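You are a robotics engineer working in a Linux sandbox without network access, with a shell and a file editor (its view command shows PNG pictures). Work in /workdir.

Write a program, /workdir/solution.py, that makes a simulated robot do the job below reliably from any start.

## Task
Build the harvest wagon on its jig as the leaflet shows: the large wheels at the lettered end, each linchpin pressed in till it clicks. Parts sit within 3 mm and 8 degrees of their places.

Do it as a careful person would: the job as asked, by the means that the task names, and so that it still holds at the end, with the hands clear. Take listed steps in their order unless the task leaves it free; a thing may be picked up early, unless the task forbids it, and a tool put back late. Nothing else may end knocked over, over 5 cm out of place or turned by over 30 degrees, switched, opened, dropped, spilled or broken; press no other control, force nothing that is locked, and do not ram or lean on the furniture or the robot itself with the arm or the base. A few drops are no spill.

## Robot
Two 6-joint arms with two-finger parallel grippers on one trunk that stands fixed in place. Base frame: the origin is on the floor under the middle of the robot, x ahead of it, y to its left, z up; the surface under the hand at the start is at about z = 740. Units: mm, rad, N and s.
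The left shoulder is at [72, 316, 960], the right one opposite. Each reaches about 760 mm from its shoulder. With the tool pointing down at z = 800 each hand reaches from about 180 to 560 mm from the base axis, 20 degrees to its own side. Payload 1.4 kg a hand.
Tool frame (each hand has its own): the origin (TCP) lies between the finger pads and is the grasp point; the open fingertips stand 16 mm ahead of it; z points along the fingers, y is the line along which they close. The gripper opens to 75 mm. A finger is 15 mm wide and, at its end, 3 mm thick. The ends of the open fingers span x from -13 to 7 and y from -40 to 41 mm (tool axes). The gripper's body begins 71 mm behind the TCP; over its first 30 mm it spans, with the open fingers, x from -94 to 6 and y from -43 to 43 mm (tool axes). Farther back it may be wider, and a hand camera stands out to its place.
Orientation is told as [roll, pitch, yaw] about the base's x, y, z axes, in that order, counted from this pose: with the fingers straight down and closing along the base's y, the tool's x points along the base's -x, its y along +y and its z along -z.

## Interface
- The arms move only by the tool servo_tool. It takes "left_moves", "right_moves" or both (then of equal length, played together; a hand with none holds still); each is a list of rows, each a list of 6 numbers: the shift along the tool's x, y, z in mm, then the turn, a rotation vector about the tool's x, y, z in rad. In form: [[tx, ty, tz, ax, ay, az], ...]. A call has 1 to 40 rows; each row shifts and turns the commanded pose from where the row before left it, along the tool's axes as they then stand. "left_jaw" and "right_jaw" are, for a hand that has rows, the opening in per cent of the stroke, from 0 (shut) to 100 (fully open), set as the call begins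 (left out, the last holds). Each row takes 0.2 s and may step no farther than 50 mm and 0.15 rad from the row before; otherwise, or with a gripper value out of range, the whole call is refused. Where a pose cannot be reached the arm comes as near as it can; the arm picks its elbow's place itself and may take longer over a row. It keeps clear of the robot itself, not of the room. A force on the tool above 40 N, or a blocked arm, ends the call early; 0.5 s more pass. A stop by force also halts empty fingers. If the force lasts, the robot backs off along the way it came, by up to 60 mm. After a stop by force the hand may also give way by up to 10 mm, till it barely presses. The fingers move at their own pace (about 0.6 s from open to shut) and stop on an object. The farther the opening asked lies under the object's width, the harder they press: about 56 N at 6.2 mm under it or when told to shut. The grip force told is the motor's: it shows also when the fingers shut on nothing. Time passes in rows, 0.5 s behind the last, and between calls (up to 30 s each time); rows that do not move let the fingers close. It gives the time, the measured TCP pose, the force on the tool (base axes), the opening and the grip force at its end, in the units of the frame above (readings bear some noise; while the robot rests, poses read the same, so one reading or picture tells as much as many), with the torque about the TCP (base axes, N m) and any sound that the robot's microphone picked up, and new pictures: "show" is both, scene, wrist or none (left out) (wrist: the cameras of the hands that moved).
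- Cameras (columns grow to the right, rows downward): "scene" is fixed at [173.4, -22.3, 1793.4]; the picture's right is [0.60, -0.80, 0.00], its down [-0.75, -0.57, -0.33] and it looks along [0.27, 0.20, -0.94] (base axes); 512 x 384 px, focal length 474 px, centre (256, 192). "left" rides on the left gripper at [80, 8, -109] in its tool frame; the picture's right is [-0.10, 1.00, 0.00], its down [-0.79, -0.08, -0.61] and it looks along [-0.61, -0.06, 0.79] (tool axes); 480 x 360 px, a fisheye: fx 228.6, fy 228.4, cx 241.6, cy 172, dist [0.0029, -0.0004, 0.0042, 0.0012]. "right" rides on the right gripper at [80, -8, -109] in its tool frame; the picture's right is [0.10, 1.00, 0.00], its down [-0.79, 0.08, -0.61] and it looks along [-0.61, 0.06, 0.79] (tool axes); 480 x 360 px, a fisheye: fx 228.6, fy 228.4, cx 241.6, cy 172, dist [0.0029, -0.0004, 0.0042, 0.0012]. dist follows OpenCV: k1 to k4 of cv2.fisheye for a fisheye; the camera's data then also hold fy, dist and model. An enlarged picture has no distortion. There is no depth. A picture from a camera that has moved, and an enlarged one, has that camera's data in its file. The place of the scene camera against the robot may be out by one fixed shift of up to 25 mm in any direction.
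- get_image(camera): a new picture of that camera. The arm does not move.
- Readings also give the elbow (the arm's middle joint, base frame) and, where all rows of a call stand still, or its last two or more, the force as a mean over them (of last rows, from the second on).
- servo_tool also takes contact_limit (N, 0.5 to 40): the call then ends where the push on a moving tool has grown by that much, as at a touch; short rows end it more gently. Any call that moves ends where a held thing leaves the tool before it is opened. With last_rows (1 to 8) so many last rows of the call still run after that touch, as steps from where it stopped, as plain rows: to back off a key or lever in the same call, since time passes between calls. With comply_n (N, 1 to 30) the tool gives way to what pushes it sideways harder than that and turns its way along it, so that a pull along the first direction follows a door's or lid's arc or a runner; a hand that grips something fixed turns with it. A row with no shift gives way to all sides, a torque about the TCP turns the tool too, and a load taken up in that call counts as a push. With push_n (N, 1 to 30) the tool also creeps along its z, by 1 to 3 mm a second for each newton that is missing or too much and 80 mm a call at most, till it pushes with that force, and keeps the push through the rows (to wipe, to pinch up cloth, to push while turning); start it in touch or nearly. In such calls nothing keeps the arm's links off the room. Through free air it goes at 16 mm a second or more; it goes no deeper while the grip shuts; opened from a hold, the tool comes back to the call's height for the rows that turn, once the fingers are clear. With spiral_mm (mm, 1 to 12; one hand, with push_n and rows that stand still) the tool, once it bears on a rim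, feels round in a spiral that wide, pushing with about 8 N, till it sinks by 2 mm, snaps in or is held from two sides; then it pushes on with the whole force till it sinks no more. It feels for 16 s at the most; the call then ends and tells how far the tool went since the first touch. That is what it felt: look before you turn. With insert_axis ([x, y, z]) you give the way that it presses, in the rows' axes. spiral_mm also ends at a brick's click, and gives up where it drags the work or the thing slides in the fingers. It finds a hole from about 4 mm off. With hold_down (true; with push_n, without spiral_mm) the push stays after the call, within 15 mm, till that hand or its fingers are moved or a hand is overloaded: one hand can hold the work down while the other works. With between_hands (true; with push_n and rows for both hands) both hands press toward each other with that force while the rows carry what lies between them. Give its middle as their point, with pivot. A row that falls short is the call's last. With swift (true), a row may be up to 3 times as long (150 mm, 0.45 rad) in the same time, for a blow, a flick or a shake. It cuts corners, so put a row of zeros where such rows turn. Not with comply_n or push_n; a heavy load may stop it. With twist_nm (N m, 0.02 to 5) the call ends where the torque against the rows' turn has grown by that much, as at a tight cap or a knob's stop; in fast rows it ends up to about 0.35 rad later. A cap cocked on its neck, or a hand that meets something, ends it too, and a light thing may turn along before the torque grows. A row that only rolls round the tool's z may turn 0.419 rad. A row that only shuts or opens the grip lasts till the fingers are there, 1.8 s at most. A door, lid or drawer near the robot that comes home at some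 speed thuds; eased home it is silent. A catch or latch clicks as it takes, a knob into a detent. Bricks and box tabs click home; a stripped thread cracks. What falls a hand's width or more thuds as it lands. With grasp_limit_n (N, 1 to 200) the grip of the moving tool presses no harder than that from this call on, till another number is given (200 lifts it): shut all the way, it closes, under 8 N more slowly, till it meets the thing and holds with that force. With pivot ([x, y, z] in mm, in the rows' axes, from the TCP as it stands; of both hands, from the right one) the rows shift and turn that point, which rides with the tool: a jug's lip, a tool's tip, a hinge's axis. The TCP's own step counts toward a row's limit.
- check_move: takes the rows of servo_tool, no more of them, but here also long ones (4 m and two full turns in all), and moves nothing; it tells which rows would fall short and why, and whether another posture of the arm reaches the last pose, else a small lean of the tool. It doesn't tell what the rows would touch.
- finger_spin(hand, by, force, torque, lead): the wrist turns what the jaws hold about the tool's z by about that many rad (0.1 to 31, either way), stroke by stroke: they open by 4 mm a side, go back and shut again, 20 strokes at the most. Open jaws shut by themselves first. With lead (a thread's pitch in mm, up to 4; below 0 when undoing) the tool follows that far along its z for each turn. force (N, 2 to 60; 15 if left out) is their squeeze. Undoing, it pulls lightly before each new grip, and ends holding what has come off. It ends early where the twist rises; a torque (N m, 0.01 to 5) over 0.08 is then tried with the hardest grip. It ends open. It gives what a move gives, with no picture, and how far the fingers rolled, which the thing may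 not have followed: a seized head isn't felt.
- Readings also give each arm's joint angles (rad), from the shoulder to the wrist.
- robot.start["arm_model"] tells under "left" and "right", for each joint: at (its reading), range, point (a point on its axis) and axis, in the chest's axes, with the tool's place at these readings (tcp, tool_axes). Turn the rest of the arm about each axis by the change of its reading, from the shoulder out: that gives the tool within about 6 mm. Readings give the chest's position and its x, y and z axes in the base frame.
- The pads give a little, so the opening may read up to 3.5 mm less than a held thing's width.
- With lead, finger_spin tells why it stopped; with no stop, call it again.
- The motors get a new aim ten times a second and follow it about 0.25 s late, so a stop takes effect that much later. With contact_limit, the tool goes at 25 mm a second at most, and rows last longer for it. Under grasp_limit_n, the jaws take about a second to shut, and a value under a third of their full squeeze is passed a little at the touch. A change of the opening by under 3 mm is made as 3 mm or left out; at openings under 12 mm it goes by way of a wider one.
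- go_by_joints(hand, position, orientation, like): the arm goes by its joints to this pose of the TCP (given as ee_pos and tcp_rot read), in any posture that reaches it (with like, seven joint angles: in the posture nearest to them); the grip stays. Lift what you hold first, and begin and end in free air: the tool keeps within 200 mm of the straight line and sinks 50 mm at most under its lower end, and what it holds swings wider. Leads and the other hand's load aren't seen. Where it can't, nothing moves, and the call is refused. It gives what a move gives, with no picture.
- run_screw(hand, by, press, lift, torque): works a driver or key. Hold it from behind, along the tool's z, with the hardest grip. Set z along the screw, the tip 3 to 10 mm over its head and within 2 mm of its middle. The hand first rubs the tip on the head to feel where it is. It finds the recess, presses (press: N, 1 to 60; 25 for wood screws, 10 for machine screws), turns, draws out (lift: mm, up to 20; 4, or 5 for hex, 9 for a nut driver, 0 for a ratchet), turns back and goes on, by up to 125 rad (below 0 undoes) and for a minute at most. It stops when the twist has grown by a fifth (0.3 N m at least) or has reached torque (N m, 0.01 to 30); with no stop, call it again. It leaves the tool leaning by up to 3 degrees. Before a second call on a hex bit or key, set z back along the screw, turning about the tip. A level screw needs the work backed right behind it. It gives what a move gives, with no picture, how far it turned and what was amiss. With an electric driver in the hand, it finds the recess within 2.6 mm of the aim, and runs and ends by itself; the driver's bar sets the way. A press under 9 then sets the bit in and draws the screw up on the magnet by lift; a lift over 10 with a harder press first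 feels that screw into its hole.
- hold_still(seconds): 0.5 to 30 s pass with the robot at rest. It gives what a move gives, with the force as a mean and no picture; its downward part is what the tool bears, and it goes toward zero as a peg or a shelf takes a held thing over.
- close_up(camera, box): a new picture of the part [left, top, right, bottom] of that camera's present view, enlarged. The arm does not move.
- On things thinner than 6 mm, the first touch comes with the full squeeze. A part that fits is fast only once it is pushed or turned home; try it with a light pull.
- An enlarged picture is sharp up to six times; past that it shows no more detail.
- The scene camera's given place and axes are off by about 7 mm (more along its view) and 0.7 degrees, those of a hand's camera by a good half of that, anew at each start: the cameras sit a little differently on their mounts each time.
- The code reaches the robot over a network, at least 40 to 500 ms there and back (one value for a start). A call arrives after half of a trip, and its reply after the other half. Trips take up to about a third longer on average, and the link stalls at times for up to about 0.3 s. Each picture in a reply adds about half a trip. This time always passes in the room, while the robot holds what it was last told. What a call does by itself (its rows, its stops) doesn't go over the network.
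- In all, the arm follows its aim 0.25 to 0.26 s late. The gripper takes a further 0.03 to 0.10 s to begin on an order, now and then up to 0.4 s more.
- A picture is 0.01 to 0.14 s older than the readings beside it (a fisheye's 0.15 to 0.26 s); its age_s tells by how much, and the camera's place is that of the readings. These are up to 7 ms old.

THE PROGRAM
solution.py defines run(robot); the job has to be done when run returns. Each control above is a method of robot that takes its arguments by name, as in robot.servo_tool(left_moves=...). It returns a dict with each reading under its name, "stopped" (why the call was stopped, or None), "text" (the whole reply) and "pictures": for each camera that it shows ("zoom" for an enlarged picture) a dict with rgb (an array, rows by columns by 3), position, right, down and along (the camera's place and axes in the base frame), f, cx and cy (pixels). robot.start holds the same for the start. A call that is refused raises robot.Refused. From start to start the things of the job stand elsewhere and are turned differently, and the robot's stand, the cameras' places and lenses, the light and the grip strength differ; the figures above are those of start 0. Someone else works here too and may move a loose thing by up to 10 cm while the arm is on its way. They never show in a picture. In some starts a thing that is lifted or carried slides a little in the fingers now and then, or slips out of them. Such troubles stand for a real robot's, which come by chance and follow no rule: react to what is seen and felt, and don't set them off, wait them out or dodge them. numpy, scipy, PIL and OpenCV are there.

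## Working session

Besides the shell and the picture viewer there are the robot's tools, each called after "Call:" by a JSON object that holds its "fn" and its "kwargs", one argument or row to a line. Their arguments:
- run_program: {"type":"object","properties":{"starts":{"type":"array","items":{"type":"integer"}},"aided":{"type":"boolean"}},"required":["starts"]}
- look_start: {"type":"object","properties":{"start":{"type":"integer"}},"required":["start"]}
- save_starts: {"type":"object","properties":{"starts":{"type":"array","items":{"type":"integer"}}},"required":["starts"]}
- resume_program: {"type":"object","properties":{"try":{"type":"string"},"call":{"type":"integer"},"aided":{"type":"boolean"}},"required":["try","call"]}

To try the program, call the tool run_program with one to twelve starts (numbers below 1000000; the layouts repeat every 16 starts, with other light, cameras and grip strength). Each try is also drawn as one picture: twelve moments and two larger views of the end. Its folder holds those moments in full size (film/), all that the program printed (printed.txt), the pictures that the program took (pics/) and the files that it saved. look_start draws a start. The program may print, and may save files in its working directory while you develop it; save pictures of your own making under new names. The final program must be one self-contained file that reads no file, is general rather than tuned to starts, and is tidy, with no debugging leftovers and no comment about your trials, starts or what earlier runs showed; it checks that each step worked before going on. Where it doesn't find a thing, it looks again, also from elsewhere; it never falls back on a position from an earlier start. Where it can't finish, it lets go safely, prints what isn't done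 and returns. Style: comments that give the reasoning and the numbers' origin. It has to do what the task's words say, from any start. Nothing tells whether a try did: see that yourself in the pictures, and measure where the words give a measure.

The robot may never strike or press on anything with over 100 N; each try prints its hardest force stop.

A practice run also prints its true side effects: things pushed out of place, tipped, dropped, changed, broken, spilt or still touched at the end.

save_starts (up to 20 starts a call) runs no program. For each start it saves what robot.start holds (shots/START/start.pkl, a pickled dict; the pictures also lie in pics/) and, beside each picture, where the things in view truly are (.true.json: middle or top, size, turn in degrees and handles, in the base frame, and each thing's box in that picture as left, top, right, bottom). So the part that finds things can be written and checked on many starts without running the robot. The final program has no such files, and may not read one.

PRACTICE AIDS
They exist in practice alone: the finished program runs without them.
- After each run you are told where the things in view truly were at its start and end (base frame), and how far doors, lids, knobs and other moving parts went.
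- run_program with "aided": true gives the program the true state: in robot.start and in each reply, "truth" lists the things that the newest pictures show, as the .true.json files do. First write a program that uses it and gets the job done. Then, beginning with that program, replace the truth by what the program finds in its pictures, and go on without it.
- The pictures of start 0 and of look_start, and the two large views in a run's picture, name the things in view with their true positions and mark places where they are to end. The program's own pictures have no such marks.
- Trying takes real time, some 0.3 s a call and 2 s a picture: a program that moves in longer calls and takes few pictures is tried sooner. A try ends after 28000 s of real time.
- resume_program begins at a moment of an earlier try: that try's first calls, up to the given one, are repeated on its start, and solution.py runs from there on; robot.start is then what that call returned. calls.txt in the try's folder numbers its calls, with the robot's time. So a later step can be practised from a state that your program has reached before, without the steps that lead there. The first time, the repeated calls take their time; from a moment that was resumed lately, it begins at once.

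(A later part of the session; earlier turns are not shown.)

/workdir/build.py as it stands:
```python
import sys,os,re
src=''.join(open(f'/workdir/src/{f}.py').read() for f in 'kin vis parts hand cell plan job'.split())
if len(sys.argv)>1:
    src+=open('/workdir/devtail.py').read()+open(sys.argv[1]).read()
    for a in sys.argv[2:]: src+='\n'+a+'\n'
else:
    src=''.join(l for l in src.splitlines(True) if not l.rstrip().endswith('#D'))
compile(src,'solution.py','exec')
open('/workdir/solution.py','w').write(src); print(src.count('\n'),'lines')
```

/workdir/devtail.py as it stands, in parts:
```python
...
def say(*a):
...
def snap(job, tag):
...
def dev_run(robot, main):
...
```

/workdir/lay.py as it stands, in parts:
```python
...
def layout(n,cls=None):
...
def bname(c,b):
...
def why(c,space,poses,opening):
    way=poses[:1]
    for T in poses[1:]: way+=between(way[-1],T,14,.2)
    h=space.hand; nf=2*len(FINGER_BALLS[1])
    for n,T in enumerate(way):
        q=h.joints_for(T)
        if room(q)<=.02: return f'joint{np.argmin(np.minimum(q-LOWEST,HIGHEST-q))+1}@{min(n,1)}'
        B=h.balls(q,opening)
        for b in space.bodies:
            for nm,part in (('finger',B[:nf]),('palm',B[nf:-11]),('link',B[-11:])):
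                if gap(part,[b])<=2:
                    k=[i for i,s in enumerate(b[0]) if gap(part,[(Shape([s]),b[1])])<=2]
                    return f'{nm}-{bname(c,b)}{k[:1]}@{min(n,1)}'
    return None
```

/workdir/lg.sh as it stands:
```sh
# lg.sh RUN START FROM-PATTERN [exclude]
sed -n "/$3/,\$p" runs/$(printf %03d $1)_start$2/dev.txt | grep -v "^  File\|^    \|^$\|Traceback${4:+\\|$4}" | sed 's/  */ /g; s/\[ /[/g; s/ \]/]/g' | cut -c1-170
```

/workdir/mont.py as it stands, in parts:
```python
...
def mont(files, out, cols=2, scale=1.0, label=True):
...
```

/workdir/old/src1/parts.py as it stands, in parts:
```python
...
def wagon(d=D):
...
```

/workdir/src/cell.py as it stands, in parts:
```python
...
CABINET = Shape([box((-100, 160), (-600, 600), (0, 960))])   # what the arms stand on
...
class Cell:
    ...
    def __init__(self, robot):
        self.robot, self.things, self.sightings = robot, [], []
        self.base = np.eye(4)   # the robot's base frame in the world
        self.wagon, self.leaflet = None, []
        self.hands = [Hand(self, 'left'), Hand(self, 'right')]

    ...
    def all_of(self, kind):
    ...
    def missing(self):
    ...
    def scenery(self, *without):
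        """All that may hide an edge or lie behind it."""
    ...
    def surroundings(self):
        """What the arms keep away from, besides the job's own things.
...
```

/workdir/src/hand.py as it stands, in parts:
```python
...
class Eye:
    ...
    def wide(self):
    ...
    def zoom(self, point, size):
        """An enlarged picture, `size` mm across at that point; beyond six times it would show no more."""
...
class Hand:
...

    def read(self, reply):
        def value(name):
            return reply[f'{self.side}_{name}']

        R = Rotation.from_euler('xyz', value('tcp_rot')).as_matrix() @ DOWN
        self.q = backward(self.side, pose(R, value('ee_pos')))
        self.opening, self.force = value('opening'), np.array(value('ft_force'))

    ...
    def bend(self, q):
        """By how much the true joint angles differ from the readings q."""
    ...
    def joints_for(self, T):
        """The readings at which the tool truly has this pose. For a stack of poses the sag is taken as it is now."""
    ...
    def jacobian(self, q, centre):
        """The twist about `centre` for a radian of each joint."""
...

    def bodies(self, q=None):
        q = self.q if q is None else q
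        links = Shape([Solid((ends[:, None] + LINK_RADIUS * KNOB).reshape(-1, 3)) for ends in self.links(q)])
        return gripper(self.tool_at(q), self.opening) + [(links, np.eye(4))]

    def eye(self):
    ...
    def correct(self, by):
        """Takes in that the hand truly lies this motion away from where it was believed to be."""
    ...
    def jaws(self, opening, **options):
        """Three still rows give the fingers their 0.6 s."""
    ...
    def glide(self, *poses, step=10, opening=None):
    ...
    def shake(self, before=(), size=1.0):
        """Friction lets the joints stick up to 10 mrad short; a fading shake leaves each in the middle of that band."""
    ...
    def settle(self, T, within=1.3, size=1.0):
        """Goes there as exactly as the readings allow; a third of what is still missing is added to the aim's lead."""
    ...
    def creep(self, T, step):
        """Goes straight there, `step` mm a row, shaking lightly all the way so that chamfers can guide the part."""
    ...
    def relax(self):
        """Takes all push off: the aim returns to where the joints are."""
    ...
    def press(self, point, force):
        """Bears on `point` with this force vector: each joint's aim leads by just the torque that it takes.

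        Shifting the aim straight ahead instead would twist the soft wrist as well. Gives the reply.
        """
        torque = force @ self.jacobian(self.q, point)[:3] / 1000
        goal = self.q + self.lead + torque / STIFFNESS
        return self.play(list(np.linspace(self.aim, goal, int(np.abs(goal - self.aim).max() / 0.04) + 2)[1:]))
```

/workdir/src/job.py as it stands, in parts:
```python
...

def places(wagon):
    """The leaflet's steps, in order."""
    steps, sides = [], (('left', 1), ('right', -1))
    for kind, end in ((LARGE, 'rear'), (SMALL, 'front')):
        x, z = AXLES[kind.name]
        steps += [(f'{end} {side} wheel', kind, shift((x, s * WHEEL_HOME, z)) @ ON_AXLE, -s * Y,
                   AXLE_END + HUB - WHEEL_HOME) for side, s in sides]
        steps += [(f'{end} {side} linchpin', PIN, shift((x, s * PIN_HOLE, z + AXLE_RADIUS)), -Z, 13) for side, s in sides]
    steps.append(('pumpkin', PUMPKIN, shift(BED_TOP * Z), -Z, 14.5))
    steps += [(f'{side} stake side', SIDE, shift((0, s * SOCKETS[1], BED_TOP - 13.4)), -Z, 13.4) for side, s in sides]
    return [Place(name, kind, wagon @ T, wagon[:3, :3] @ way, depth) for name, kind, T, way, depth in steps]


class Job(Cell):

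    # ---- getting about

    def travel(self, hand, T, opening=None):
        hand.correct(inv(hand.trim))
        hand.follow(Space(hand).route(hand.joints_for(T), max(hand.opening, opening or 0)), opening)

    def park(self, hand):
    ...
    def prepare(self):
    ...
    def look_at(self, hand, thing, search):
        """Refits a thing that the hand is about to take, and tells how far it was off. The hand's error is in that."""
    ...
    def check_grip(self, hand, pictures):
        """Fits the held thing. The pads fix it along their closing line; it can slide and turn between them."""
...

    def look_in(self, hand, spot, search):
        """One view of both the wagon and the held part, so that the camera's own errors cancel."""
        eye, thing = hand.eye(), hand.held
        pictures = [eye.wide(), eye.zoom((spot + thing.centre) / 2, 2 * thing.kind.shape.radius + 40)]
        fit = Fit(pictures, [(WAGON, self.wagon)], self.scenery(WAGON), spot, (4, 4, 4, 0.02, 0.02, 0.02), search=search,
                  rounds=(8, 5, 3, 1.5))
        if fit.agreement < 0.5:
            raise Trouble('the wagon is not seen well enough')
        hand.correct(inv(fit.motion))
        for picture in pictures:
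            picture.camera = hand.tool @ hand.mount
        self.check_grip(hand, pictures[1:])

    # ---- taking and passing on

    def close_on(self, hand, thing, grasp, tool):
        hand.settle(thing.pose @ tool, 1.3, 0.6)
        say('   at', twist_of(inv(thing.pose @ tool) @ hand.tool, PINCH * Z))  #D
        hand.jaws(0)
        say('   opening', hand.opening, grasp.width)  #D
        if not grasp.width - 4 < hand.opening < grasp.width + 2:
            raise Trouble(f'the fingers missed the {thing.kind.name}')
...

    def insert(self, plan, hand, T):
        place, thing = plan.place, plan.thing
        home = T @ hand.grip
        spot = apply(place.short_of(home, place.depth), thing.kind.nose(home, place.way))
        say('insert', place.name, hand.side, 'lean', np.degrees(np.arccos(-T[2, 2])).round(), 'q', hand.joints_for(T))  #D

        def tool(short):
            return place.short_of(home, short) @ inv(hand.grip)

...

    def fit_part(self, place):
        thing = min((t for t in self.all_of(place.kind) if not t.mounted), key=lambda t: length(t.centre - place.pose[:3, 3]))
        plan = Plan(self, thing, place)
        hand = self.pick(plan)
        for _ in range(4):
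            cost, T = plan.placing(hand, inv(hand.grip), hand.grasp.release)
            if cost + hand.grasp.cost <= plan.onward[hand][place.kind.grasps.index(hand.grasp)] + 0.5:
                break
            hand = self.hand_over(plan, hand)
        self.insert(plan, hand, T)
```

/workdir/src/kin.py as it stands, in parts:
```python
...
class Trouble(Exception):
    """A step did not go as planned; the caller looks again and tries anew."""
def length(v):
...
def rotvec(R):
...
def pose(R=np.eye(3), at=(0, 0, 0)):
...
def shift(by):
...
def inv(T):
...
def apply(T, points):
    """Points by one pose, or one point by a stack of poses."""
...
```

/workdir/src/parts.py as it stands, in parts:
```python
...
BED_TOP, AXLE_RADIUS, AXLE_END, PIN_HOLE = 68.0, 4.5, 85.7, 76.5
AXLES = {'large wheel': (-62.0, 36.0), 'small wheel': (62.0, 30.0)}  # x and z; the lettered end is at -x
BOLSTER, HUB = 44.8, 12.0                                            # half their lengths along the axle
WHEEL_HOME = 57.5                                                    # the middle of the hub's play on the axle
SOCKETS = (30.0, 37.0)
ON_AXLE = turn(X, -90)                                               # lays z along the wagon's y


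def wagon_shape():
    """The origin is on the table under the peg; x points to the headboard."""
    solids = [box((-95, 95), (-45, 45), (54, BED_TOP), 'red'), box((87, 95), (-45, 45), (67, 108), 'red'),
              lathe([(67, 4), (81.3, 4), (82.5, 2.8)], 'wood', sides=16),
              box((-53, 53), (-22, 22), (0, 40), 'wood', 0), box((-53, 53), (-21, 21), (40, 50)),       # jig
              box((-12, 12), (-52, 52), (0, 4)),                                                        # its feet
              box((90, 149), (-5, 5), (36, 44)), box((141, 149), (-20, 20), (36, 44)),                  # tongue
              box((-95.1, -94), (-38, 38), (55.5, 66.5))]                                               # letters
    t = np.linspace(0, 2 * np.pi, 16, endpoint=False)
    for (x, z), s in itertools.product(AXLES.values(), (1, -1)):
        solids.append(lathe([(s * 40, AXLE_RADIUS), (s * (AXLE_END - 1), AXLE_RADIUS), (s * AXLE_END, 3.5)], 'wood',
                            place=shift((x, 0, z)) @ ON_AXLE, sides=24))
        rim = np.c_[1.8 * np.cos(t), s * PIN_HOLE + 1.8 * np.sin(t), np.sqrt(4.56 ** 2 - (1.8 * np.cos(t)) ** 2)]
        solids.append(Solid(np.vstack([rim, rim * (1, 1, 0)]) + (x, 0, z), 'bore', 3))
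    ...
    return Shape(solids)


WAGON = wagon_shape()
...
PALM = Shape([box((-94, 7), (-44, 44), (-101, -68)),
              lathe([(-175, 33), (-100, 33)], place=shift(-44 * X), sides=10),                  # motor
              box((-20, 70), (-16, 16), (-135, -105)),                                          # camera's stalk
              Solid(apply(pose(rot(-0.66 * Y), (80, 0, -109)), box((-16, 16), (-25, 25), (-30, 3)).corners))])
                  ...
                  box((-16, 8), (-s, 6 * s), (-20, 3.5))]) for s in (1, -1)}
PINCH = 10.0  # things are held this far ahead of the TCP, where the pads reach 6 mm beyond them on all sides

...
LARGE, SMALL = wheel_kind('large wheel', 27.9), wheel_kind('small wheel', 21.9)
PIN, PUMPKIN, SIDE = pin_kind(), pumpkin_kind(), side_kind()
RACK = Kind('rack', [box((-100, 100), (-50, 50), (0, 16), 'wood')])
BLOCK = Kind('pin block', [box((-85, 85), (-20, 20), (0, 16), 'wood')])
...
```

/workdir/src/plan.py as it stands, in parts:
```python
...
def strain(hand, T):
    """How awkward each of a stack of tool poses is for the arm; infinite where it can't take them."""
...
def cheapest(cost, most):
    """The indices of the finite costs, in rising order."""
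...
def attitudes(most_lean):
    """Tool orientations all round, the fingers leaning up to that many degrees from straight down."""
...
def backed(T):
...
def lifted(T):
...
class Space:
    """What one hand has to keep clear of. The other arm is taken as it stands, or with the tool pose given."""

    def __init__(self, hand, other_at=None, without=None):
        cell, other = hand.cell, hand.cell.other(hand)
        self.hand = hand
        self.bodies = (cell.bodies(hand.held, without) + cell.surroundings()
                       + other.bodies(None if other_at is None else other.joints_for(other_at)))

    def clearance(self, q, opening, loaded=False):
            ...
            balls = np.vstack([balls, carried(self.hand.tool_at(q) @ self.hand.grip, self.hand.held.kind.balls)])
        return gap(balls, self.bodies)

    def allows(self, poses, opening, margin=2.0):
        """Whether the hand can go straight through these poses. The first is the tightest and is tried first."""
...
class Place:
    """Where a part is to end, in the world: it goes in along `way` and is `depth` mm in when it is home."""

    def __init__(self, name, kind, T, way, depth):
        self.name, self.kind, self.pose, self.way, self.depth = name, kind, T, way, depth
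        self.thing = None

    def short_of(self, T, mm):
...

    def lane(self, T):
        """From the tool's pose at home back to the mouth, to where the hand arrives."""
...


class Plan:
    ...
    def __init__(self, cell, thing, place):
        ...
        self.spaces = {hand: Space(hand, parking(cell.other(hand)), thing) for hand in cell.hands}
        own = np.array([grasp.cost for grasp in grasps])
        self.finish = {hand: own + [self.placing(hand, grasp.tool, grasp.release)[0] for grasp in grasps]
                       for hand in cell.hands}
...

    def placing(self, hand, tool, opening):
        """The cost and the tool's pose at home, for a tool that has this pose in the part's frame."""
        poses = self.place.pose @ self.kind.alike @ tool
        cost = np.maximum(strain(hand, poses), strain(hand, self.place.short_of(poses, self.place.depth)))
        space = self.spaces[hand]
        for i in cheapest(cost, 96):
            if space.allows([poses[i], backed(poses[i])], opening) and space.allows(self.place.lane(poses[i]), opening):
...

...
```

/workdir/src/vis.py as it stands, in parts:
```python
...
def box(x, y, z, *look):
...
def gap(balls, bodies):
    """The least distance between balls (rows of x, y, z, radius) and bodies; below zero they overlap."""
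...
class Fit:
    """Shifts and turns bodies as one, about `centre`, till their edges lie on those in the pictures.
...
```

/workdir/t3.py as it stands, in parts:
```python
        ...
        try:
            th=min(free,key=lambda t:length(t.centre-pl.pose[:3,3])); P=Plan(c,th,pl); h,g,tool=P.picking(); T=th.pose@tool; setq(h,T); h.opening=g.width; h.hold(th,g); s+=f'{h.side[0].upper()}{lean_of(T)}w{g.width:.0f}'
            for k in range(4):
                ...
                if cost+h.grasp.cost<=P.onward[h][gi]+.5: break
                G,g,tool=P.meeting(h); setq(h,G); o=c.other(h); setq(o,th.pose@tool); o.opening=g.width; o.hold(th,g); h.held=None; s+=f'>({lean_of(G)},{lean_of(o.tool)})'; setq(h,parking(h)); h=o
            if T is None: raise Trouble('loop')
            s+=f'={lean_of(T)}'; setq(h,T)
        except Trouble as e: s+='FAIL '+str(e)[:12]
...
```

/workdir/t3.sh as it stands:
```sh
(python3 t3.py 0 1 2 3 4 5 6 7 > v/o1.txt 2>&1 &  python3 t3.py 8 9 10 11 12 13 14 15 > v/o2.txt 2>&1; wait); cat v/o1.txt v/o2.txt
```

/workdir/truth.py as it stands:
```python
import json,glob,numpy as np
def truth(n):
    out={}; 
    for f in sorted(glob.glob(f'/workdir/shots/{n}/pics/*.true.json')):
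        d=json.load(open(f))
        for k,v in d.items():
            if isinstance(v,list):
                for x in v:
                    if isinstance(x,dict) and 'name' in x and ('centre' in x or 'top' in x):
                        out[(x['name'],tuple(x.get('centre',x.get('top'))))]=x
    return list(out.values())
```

```bash
cd /workdir; grep -n "view" runs/019_start0/dev.txt; tail -5 runs/019_start0/dev.txt; ./lg.sh 18 0 '=====' 'settle' | tail -60
```

```text
20:[69 102s] view [-0.14  0.95  0.26]
22:[73 111s] view [-0.97  0.    0.23]
24:[77 118s] view [-0.71  0.68  0.17]
26:[81 129s] view [-0.51 -0.8   0.33]
[77 118s] view [-0.71  0.68  0.17]
[78 118s]   fit WAGON sight_wagon pics [78] agree 0.73 n 51/94 move [0.65 0.06 1.12] [ 0.17 -0.06  0.05] sd [2.14 2.43 0.97]
[81 129s] view [-0.51 -0.8   0.33]
[82 129s]   fit WAGON sight_wagon pics [82] agree 0.89 n 140/164 move [-1.24  0.34  0.79] [-0.15  0.58 -0.05] sd [1.08 1.35 0.5 ]
[83 129s] real 82 cpu 13 pictures 56
[66 89s] ===== rear left linchpin
[66 89s] pick linchpin [448.11 301.63 745.27] left lean 8.0 [0. 0. 7.5] 11
[70 104s] fit PIN look_at pics [70] agree 0.81 n 99/129 move [-4.53 0.43 0.92] [0.42 0. 0.08] sd [0.41 0.35 1.03]
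[73 114s] fit PIN look_at pics [73] agree 0.68 n 97/151 move [-0.65 0.4 0.25] [0.25 0.03 0.12] sd [0.42 0.36 0.89]
[74 117s] at [-0.52 0.38 -1.04 0. -0. -0.]
[75 118s] opening 9.2 11
[77 120s] fit PIN check_grip pics [77] agree 0.94 n 105/114 move [-0.52 -1.23 -1.32] [-0.23 0.1 0.1] sd [0.37 0.36 0.75]
[77 120s] grip [2.83 0.05 14.32] [0.02 0.23 -0.13]
[77 120s] hand over [365. 0. 888.66] leans [np.float64(30.0), np.float64(40.0)] [-0. -0. -9.] 3.2
[81 135s] fit PIN check_grip pics [81] agree 0.68 n 75/109 move [0.02 -0.09 -0.26] [-0.19 0.26 0.1] sd [0.06 0.12 1.05]
[81 135s] grip [2.7 0.1 14.55] [0. -0.05 -0.31]
[84 144s] fit PIN hand_over pics [84] agree 0.63 n 35/56 move [-3.3 -1.14 -0.67] [-0.05 -0.21 0.13] sd [0.59 2.5 1.65]
[86 149s] fit PIN hand_over pics [86] agree 0.84 n 81/96 move [-0.17 -0.6 -0.1] [-0. -0.05 -0.09] sd [0.4 1.57 1.03]
[89 158s] fit PIN hand_over pics [89] agree 0.91 n 95/104 move [0.13 0.76 -0.7] [-0.01 -0.09 0.03] sd [0.38 1.33 0.79]
[90 161s] at [-0.89 0.36 -0.12 -0. -0. -0.]
[91 163s] opening 1.5 3.2
[95 174s] fit PIN check_grip pics [95] agree 0.90 n 115/128 move [-0.24 1.15 -1.57] [0.6 -0.72 -0.35] sd [0.12 0.64 0.45]
[95 174s] grip [1.53 -0.13 14.96] [-0.01 -0.96 -0.28]
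[95 174s] hand over [372.33 -6.99 886.76] leans [np.float64(47.0), np.float64(45.0)] [0. 0. 7.5] 11
[98 183s] fit PIN check_grip pics [98] agree 0.89 n 115/129 move [0.02 0.13 -0.21] [0.58 0.07 0.12] sd [0.08 0.33 0.62]
[98 183s] grip [1.44 -0.08 15.19] [-0.12 -0.4 -0.45]
[101 192s] fit PIN hand_over pics [101] agree 0.91 n 31/39 move [2.17 0.59 1.59] [-0.07 -0.04 0.02] sd [1.9 3.04 1.3]
[103 197s] fit PIN hand_over pics [103] agree 0.91 n 31/41 move [0.63 -2.5 -1.02] [-0.11 -0.11 0.04] sd [1.13 1.95 0.79]
[105 202s] fit PIN hand_over pics [105] agree 0.95 n 23/35 move [0.17 0.41 0.07] [-0.02 0.04 -0.08] sd [1.22 2.1 0.74]
[106 205s] at [-0.28 -0.16 -0.99 0. -0. 0.]
[107 206s] opening 9.5 11
[111 213s] fit PIN check_grip pics [111] agree 0.84 n 38/57 move [-0.05 -0. -1.03] [-0.66 -0.4 0.01] sd [0.86 1.53 0.36]
[111 213s] grip [2.24 0.02 13.73] [0.06 -0.77 0.01]
[111 213s] insert rear left linchpin left lean 16.0 q [-0.09 0.62 1.85 0.7 1.32 1.32]
[115 224s] fit WAGON look_in pics [114, 115] agree 0.92 n 451/498 move [-3.72 0.51 -0.56] [0.15 0.01 0.05] sd [0.04 0.07 0.26]
[115 224s] fit PIN check_grip pics [115] agree 1.00 n 38/38 move [0. -0.04 -0.06] [0.21 0.07 0.01] sd [0.22 0.54 1.69]
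[115 224s] grip [2.26 0.01 13.8] [-0.04 -0.97 -0.03]
[118 230s] fit WAGON look_in pics [117, 118] agree 0.94 n 395/416 move [-0.31 -0.56 0.46] [-0.16 0.06 -0.11] sd [0.07 0.16 0.77]
[118 230s] fit PIN check_grip pics [118] agree 0.86 n 30/35 move [0.02 0.02 -0.02] [0.01 0.03 -0.] sd [0.22 0.54 1.7]
[118 230s] grip [2.24 -0. 13.82] [-0.07 -0.98 -0.04]
[118 230s] miss [-0.13 -0.01 0.] short 16.59 tilt [0.1 0.23 0.18] force [-0.9 -0.2 -0.3]
[121 238s] fit WAGON look_in pics [120, 121] agree 0.95 n 376/398 move [0.16 -0.57 -1.19] [-1.46 0.02 -0.07] sd [0.08 0.17 0.8]
[121 238s] fit PIN check_grip pics [121] agree 1.00 n 36/36 move [-0.01 0.08 -0.07] [-0.1 0.04 -0.01] sd [0.23 0.57 1.69]
[121 238s] grip [2.14 0.02 13.86] [-0.1 -0.88 -0.04]
[121 238s] miss [0.07 -0.2 0.] short 9.21 tilt [0.8 -0.17 0.] force [0. 0.7 1.5]
[122 242s] miss [0.18 -0.74 0.] short 7.6 tilt [-0.61 -0.14 0.] force [-0.2 0.8 3.1]
[123 243s] miss [-0.97 1.04 0.] short 6.77 tilt [-0.41 0.09 0.03] force [0.1 -0.8 3.3]
[124 244s] miss [-3.12 1.51 0.] short -0.04 tilt [-0.16 0.61 -0.12] force [-3.8 -4.3 7.9]
[125 245s] miss [-2.6 2.81 0.] short -4.28 tilt [0.21 0.67 0.12] force [0.2 -1.8 9.4]
[126 246s] miss [-2.45 2.98 0.] short -8.77 tilt [0.77 0.82 0.32] force [4.7 0.8 14.]
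[127 247s] TEXT ['heard: snap'] None
[127 247s] miss [-4.13 2.58 0.] short -31.76 tilt [2.25 1.19 0.35] force [6.1 -1.1 8.3]
[128 248s] miss [-4.38 5.89 0.] short -37.37 tilt [3.48 1.2 0.84] force [2.3 0.8 25.9]
[131 251s] fit WAGON look_in pics [130, 131] agree 0.08 n 16/415 move [-2.02 -2.76 2.3] [-0.17 -0.41 -0.53] sd [0.3 0.84 2.08]
<run_path>.Trouble: the wagon is not seen well enough
[131 251s] real 220 cpu 16 pictures 69
```

```bash
cd /workdir; python3 ov.py 19 0 2 1 71p 75p 79p 83p
```

```text
4
```

View /workdir/v/a.png

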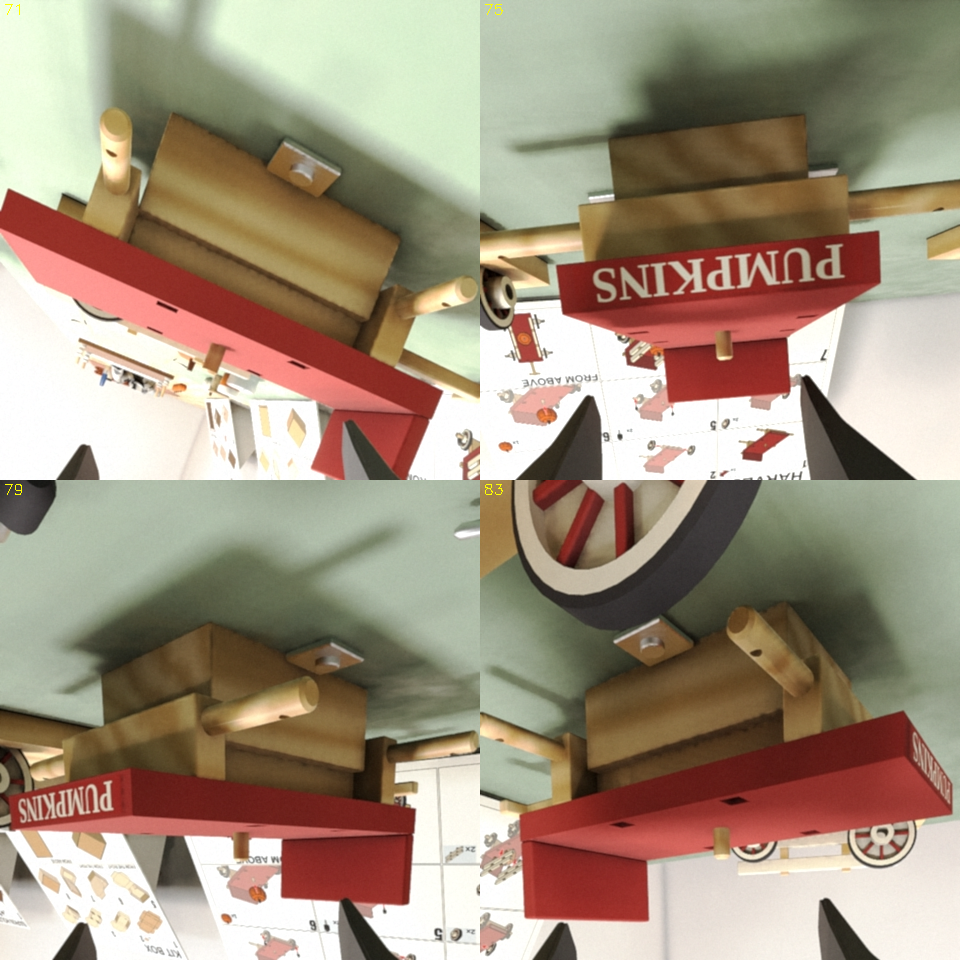

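```bash
cd /workdir; cat > t9.py <<'E'
from lay import *
ims=[]
for n in range(16):
    c=layout(n); im=np.full((330,300,3),255,np.uint8)
    f=lambda p:np.c_[150-(p[:,1]-c.wagon[1,3]+40)/2.6,330-(p[:,0]-140)/1.9].astype(np.float32)
    def poly(b,col):
        for s in b[0]:
            P=apply(b[1],s.corners); P=np.c_[150-(P[:,1]-c.wagon[1,3]+40)/2.4,300-(P[:,0]-140)/2.4]
            cv2.fillConvexPoly(im,(cv2.convexHull(P.astype(np.float32))*16).astype(np.int32),col,cv2.LINE_AA,4)
    for t in c.all_of(RACK)+c.all_of(BLOCK): poly(t.body,(140,190,230))
    poly((WAGON,c.wagon),(60,60,200)); poly((CABINET,np.eye(4)),(90,90,90)); poly(c.leaflet[0],(220,220,220))
    for t in c.things:
        if t.kind not in (RACK,BLOCK): poly(t.body,(0,0,0) if t.kind is PIN else (0,130,255) if t.kind is PUMPKIN else (120,120,120))
    cv2.putText(im,str(n),(3,14),0,.5,(255,0,0)); ims.append(im)
    out=[]
    for t in c.all_of(PIN):
        if t.pose[2,2]>.5: out.append('blk'); continue
        hb=np.r_[apply(t.pose,7.5*Z),0][None]
        d,b=min(((gap(hb,[b]),i) for i,b in enumerate(c.bodies(t)))); b=c.bodies(t)[b]
        out.append(f'{d:.0f}{bname(c,b)[:3]}{np.degrees(np.arccos(abs(t.pose[:3,2]@b[1][:3,0]))):.0f}' if d<29 else '-')
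    print(n,out)
mont(ims,'v/a.png',4,1)
E
python3 t9.py
```

```text
0 ['blk', '-', '27pin16', '-']
1 ['-', '-', '22pin37', '-']
2 ['3pin75', '-', '-', '-']
3 ['-', '-', 'blk', '2pin73']
4 ['blk', '-', '11pin33', '-']
5 ['-', '-', '-', '-']
6 ['28lin90', '18pin47', '28pin47', '-']
7 ['-', '-', 'blk', '2pin85']
8 ['23pin48', '21pin0', '-']
9 ['-', '-', '-', '-']
10 ['14pin36', '-', '-', '-']
11 ['-', 'blk', 'blk', '-']
12 ['-', '-', '-', '14pin24']
13 ['-', '-', '-', 'blk']
14 ['28pin8', '-', '26pin46']
15 ['-', '-', '15pin37', '12pin77']
```

View /workdir/v/a.png

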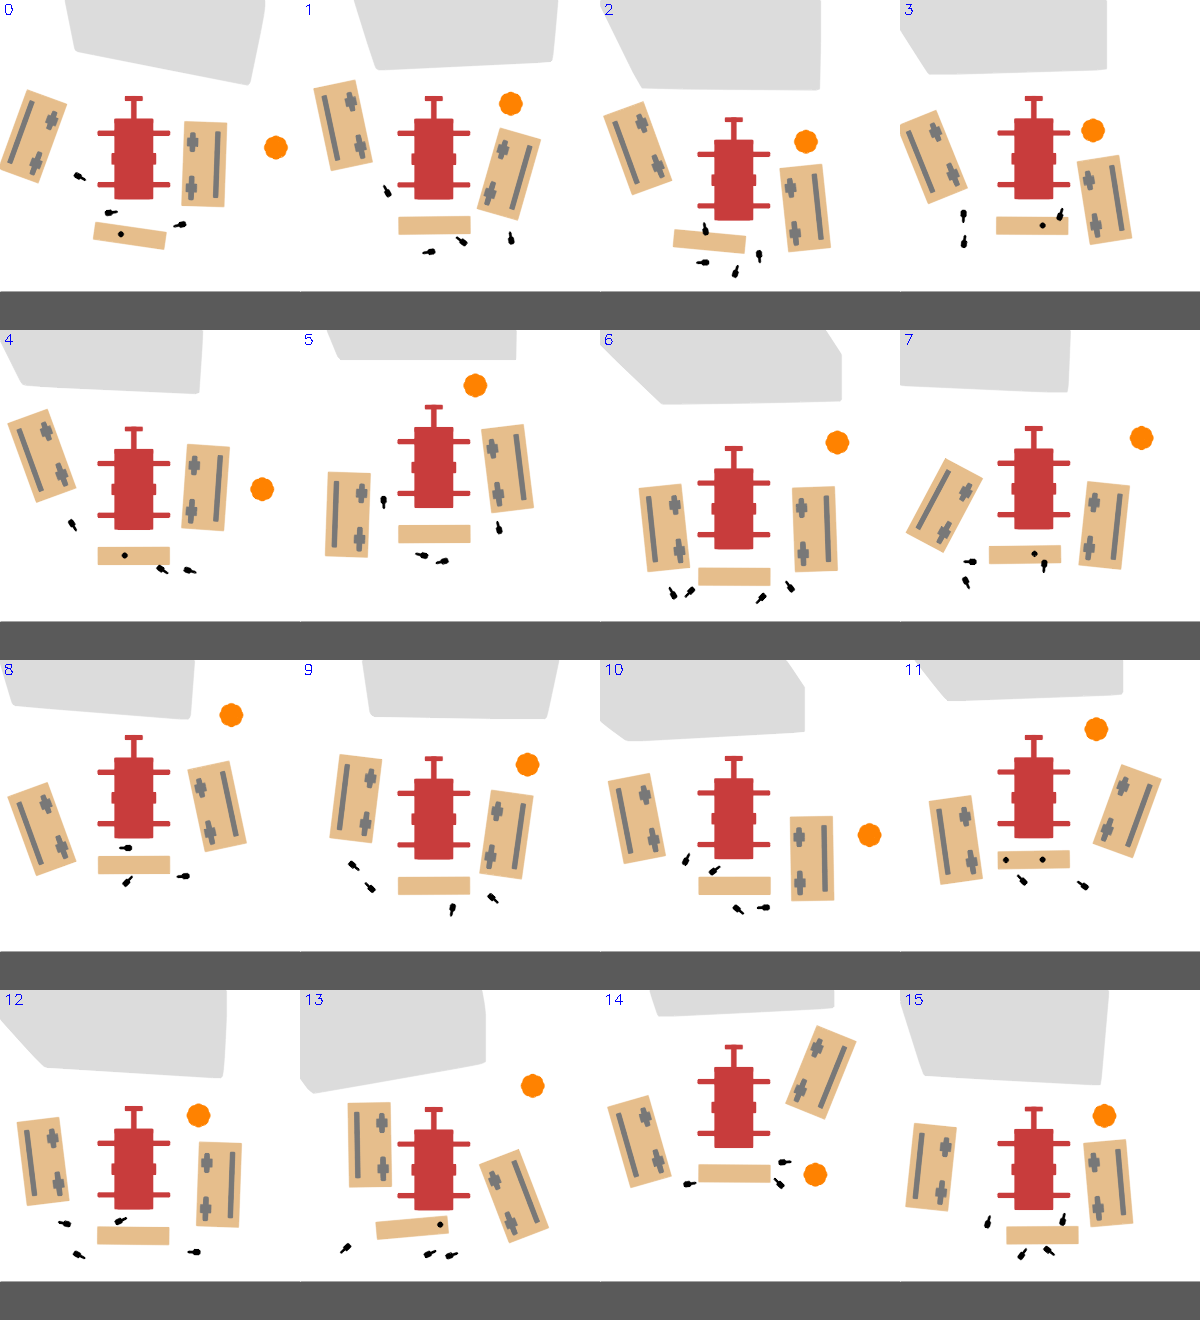

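```bash
cd /workdir; python3 - <<'E'
import re
def sub(f,a,b,n=1):
    s=open(f'src/{f}.py').read(); assert s.count(a)>=1,(f,a); assert n!=1 or s.count(a)==1,(f,a,s.count(a)); open(f'src/{f}.py','w').write(s.replace(a,b))
sub('parts',"""box((-53, 53), (-22, 22), (0, 40), 'wood', 0), box((-53, 53), (-21, 21), (40, 50)),       # jig
              box((-12, 12), (-52, 52), (0, 4)),                                                        # its feet
""","""box((-52, 52), (-35.5, 35.5), (0, 42), 'wood', 0), box((-12, 12), (-52, 52), (0, 4)),     # jig
              box((-53, 53), (-KEEL, KEEL), (40, 54), 'wood', 0),
""")
sub('parts',"SOCKETS = (30.0, 37.0)\n","SOCKETS = (30.0, 37.0)\nKEEL = 27.0                                                          # half the width on which it rests, loose\n")
sub('parts',"PINCH = 10.0  #","TIP = np.array([1.5, 0, 16])   # the middle of the shut fingers' ends\nPINCH = 10.0  #")
sub('hand','''    def bodies(self, q=None):
        q = self.q if q is None else q
''','''    def bodies(self, q=None):
        q = self.q if q is None else q
''')
sub('hand','''        torque = force @ self.jacobian(self.q, point)[:3] / 1000
''','''        torque = force @ self.jacobian(self.q + self.bend(self.q), apply(inv(self.trim @ self.cell.base), point))[:3] / 1000
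''')
sub('cell','''    def read(self, reply):
        for hand''','''    def read(self, reply):
        self.clicks += 'heard: snap' in reply['text']
        for hand''')
sub('cell',"self.wagon, self.leaflet = None, []","self.wagon, self.leaflet, self.clicks = None, [], 0")
sub('plan','''    def __init__(self, hand, other_at=None, without=None):
        cell, other = hand.cell, hand.cell.other(hand)
        self.hand = hand
        self.bodies = (cell.bodies(hand.held, without) + cell.surroundings()
                       + other.bodies(None if other_at is None else other.joints_for(other_at)))
''','''    def __init__(self, hand, other_at=None, without=None, berth=0.0):
        cell, other = hand.cell, hand.cell.other(hand)
        self.hand, self.berth = hand, berth
        self.bodies = cell.bodies(hand.held, without) + cell.surroundings()
        self.other = other.bodies(None if other_at is None else other.joints_for(other_at))
''')
sub('plan',"        return gap(balls, self.bodies)\n","        return min(gap(balls, self.bodies), gap(balls, self.other) - self.berth)\n")
sub('plan','''    """Where a part is to end, in the world: it goes in along `way` and is `depth` mm in when it is home."""

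    def __init__(self, name, kind, T, way, depth):
        self.name, self.kind, self.pose, self.way, self.depth = name, kind, T, way, depth
        self.thing = None
''','''    """Where a part is to end: it goes in along `way` and is `depth` mm in when it is home.

    A push down outside the keel would tip the wagon off its jig. So for such a place the hand of the far side
    bears on one of the spots `counter`, which lie just within the keel's far edge.
    """

    def __init__(self, wagon, name, kind, T, way, depth, counter=()):
        self.name, self.kind, self.pose, self.way, self.depth = name, kind, wagon @ T, wagon[:3, :3] @ way, depth
        self.counter, self.on_left = [apply(wagon, spot) for spot in counter], T[1, 3] > 0
        self.thing = None
''')
sub('plan','''        own = np.array([grasp.cost for grasp in grasps])
        self.finish''','''        self.at_place, self.holder = dict(self.spaces), None
        if place.counter:
            self.holder, placer = cell.hands[::-1] if place.on_left else cell.hands
            self.holding = self.steadying()
            self.at_place = {placer: Space(placer, self.holding, thing, berth=10)}
        own = np.array([grasp.cost for grasp in grasps])
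        self.finish''')
sub('plan','''    def placing(self, hand, tool, opening):
        """The cost and the tool's pose at home, for a tool that has this pose in the part's frame."""
''','''    def steadying(self):
        """The holder's pose with its shut fingertips on the wagon, its bulk well away from above the place."""
        poses = np.concatenate([shift(spot) @ attitudes(60) @ shift(-TIP) for spot in self.place.counter])
        apart = [np.linalg.norm((apply(poses, s.centre) - self.place.pose[:3, 3])[:, :2], axis=1) for s in PALM]
        cost = strain(self.holder, poses) - np.minimum(np.min(apart, 0), 170) / 70
        for i in cheapest(cost, 2000):
            if self.spaces[self.holder].allows([shift(10 * Z) @ poses[i], lifted(poses[i])], 0, 5):
                return poses[i]
        raise Trouble(f'the {self.holder.side} hand cannot hold the wagon down')

    def placing(self, hand, tool, opening):
        """The cost and the tool's pose at home, for a tool that has this pose in the part's frame."""
        if hand is self.holder:
            return np.inf, None
''')
sub('plan',"        space = self.spaces[hand]\n        for i in cheapest(cost, 96)","        space = self.at_place[hand]\n        for i in cheapest(cost, 96)")
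s=open('src/job.py').read()
a=s.index('def places'); b=s.index('class Job')
s=s[:a]+'''def places(wagon):
    """The leaflet's steps, in order."""
    steps, sides = [], (('left', 1), ('right', -1))
    for kind, end in ((LARGE, 'rear'), (SMALL, 'front')):
        x, z = AXLES[kind.name]
        steps += [(f'{end} {side} wheel', kind, shift((x, s * WHEEL_HOME, z)) @ ON_AXLE, -s * Y,
                   AXLE_END + HUB - WHEEL_HOME) for side, s in sides]
        steps += [(f'{end} {side} linchpin', PIN, shift((x, s * PIN_HOLE, z + AXLE_RADIUS)), -Z, 13,
                   [(k * x, s * (3 - KEEL), BED_TOP) for k in (-0.6, -0.25, 0.25)]) for side, s in sides]
    steps.append(('pumpkin', PUMPKIN, shift(BED_TOP * Z), -Z, 14.5))
    steps += [(f'{side} stake side', SIDE, shift((0, s * SOCKETS[1], BED_TOP - 13.4)), -Z, 13.4,
               [(x, -s * y, BED_TOP) for x in (-45, 45) for y in (10, 20)]) for side, s in sides]
    return [Place(wagon, *step) for step in steps]


'''+s[b:]
a=s.index('    def look_in'); b=s.index('    # ---- taking')
s=s[:a]+'''    def look_in(self, hand, spot, search):
        """One view of both the wagon and the held part, so that the camera's own errors cancel."""
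        eye, thing = hand.eye(), hand.held
        pictures = [eye.wide()]
        if thing:
            pictures.append(eye.zoom((spot + thing.centre) / 2, 2 * thing.kind.shape.radius + 40))
        fit = Fit(pictures, [(WAGON, self.wagon)], self.scenery(WAGON), spot, (4, 4, 4, 0.02, 0.02, 0.02), search=search,
                  rounds=(8, 5, 3, 1.5))
        if fit.agreement < 0.5:
            raise Trouble('the wagon is not seen well enough')
        hand.correct(inv(fit.motion))
        if thing:
            pictures[1].camera = hand.tool @ hand.mount
            self.check_grip(hand, pictures[1:])

'''+s[b:]
a=s.index('    def insert'); b=s.index('    def fit_part')
s=s[:a]+'''    def steady(self, hand, T):
        """Sets the shut fingertips on the wagon and leaves them bearing on it."""
        spot = apply(T, TIP)
        say('steady', hand.side, apply(inv(self.wagon), spot), 'lean', np.degrees(np.arccos(-T[2, 2])).round())  #D
        self.travel(hand, lifted(T), 0)
        hand.shake()
        self.look_in(hand, spot, 8)
        hand.settle(shift(6 * Z) @ T, 2.0)
        hand.creep(shift(-2 * Z) @ T, 1.5)
        self.bear(hand, 7)

    def bear(self, hand, force):
        hand.press(apply(hand.tool, TIP), -force * Z)
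        say('   bear', force, apply(inv(self.wagon) @ hand.tool, TIP), 'force', hand.force)  #D

    def insert(self, plan, hand, T):
        place, thing, holder = plan.place, plan.thing, plan.holder
        home = T @ hand.grip
        spot = apply(place.short_of(home, place.depth), thing.kind.nose(home, place.way))
        say('insert', place.name, hand.side, 'lean', np.degrees(np.arccos(-T[2, 2])).round(), 'q', hand.joints_for(T))  #D

        def tool(short):
            return place.short_of(home, short) @ inv(hand.grip)

        def miss():
            nose = thing.kind.nose(home, place.way)
            v = apply(thing.pose, nose) - apply(home, nose)
            tilt = np.degrees(rotvec((thing.pose @ inv(home))[:3, :3]))  #D
            say('   miss', v - (v @ place.way) * place.way, 'short', round(-v @ place.way, 2), 'tilt', tilt, 'force', hand.force)  #D
            return length(np.cross(v, place.way)), -v @ place.way

        self.travel(hand, place.lane(T)[-1])
        if holder:
            self.steady(holder, plan.holding)
        hand.shake()
        self.look_in(hand, spot, 8)
        hand.settle(tool(place.depth + 4))
        clicks = self.clicks
        for attempt in range(6):
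            self.look_in(hand, spot, 2)
            miss()
            hand.creep(tool(place.depth - 10), 0.6)
            self.look_in(hand, spot, 3)
            off, short = miss()
            if short < place.depth - 3 and off < 2:
                break
            say('   NOT IN')  #D
            hand.glide(tool(place.depth + 6), step=4)
            hand.settle(tool(place.depth + 4))
        else:
            raise Trouble(f'the {place.name} does not go in')
        hand.creep(tool(0), 2)
        miss()
        for force in (4, 8) if thing.kind is not PIN else range(6, 29, 3):
            if holder:
                self.bear(holder, force + 4)
            hand.press(thing.centre, force * place.way)
            miss()
            if self.clicks > clicks:
                break
        hand.relax()
        if holder:
            self.bear(holder, 7)
        self.look_in(hand, spot, 2)
        miss()
        hand.jaws(hand.grasp.release)
        hand.held, thing.mounted, place.thing = None, True, thing
        hand.glide(backed(hand.tool))
        self.look_at(hand, thing, 3)
        miss()
        thing.pose = home
        if holder:
            holder.relax()
            holder.glide(lifted(holder.tool))

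'''+s[b:]
open('src/job.py','w').write(s)
E
sed -i 's/h.hold(th,g)/h.hold(th,g,tool)/; s/o.hold(th,g)/o.hold(th,g,tool)/' t3.py
sed -i "s/s+=f'={lean_of(T)}'; setq(h,T)/s+=f'={lean_of(T)}'+(f'h{lean_of(P.holding)}' if P.holder else ''); setq(h,T)/" t3.py
sed -i 's/for b in space.bodies:/for b in space.bodies+space.other:/' lay.py
time sh t3.sh
```

```text
/workdir/t3.py:2: RuntimeWarning: invalid value encountered in arccos
  def lean_of(T): return round(np.degrees(np.arccos(-T[2,2])))
Traceback (most recent call last):
  File "/workdir/t3.py", line 19, in <module>
    s+=f'={lean_of(T)}'+(f'h{lean_of(P.holding)}' if P.holder else ''); setq(h,T)
           ~~~~~~~^^^
  File "/workdir/t3.py", line 2, in lean_of
    def lean_of(T): return round(np.degrees(np.arccos(-T[2,2])))
                           ~~~~~^^^^^^^^^^^^^^^^^^^^^^^^^^^^^^^^
ValueError: cannot convert float NaN to integer
8 rlw:L0w56=0 rrw:L7w56=7 rll:FAIL the linchpin rrl:L0w3>(75,61)=45h34 flw:L8w44=15 frw:L17w44=27 fll:L15w11>(47,52)>(30,77)=45h47 p:FAIL the pumpkin  lss:L10w9=10h54 rss:FAIL the stake si 13
9 rlw:L0w56=22 rrw:L15w56=15 rll:L15w11>(47,25)>(47,32)=15h30 rrl:L15w3>(34,35)=15h30 flw:L8w44=0 frw:R8w44>(54,25)>(47,48)>(34,45)>(47,48)FAIL loop fll:R30w3>(47,44)=30h21 frl:R8w11FAIL the hands fi p:R30w54=30 lss:L10w9=10h34 rss:FAIL the stake si 22
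10 rlw:L0w56=8 rrw:L7w56=7 rll:L15w11>(47,73)>(47,73)=45h34 rrl:FAIL the linchpin flw:L8w44=0 frw:L8w44=23 fll:R8w3>(62,73)=45h21 frl:R30w11=60h21 p:R30w54=30 lss:L10w9=10h34 rss:FAIL the stake si 19
11 rlw:L0w56=0 rrw:L15w56=7 rll:L0w11=0h47 rrl:R30w11=30h34 flw:L0w44=8 frw:R30w44>(67,42)>(47,48)>(47,29)>(47,48)FAIL loop fll:R30w3>(47,44)=30h34 frl:L0w3>(60,76)=45h21 p:L52w54=52 lss:L10w9=10h34 rss:FAIL the stake si 18
12 rlw:L30w56=37 rrw:R15w56=27 rll:FAIL the linchpin rrl:R30w11=60h30 flw:L17w44=17 frw:R8w44=8 fll:R17w3>(34,37)=15h15 frl:L15w3>(60,61)=30h15 p:R0w54=0 lss:L10w9=10h42 rss:R0w9=0h45 18
13 rlw:L7w56=22 rrw:L15w56=7 rll:L0w11=0h30 rrl:L17w3>(47,43)=15h15 flw:L0w44=8 frw:R0w44>(54,29)>(62,58)=45 fll:R8w3>(62,73)=45h21 frl:L15w3>(60,61)=30h21 p:R30w54=30 lss:L10w9=10h34 rss:FAIL the stake si 28
14 rlw:L0w56=0 rrw:R45w56=47 rll:L15w11>(47,73)>(47,73)=45h54 rrl:L17w3>(34,26)=30h34 flw:L8w44=23 frw:FAIL the small wh fll:R30w3>(47,44)=30h42 p:L20w54=20 lss:L20w9=20h42 rss:FAIL the stake si 14
15 rlw:L0w56=0 rrw:L7w56=7 rll:L0w11>(75,87)>(47,58)=30h34 rrl:L15w3>(34,36)=30h15 flw:L8w44=0 frw:L8w44=15 fll:FAIL the linchpin frl:L30w3>(47,44)=30h21 p:L30w54=30 lss:L10w9=10h42 rss:FAIL the stake si 19
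real	2m32.625s
user	2m22.236s
sys	0m5.209s
```

```bash
cd /workdir; sed -i 's/np.arccos(-T\[2,2\])/np.arccos(np.clip(-T[2,2],-1,1))/' t3.py; python3 - <<'E'
s=open('src/job.py').read()
s=s.replace("""-Z, 13.4,
               [(x, -s * y, BED_TOP) for x in (-45, 45) for y in (10, 20)]) for side, s in sides]""","""-Z, 13.4) for side, s in sides]""")
open('src/job.py','w').write(s)
E
cat > e_job.py <<'E'
STEPS=range(11)
def main(job):
    job.prepare()
    for t in job.things: say(t.kind.name,apply(inv(job.base),t.centre))
    say('missing',[k.name for k in job.missing()], os.getcwd())
    snap(job,'prep')
    PL=places(job.wagon)
    for k in (STEPS(job) if callable(STEPS) else STEPS):
        say('=====',PL[k].name); job.fit_part(PL[k]); snap(job,k)
def run(robot): dev_run(robot,main)
E
python3 build.py e_job.py 'STEPS=lambda job:[8,9,10] if job.wagon[1,3]>120 else [0,2,1,3]'
```

```text
1627 lines
```

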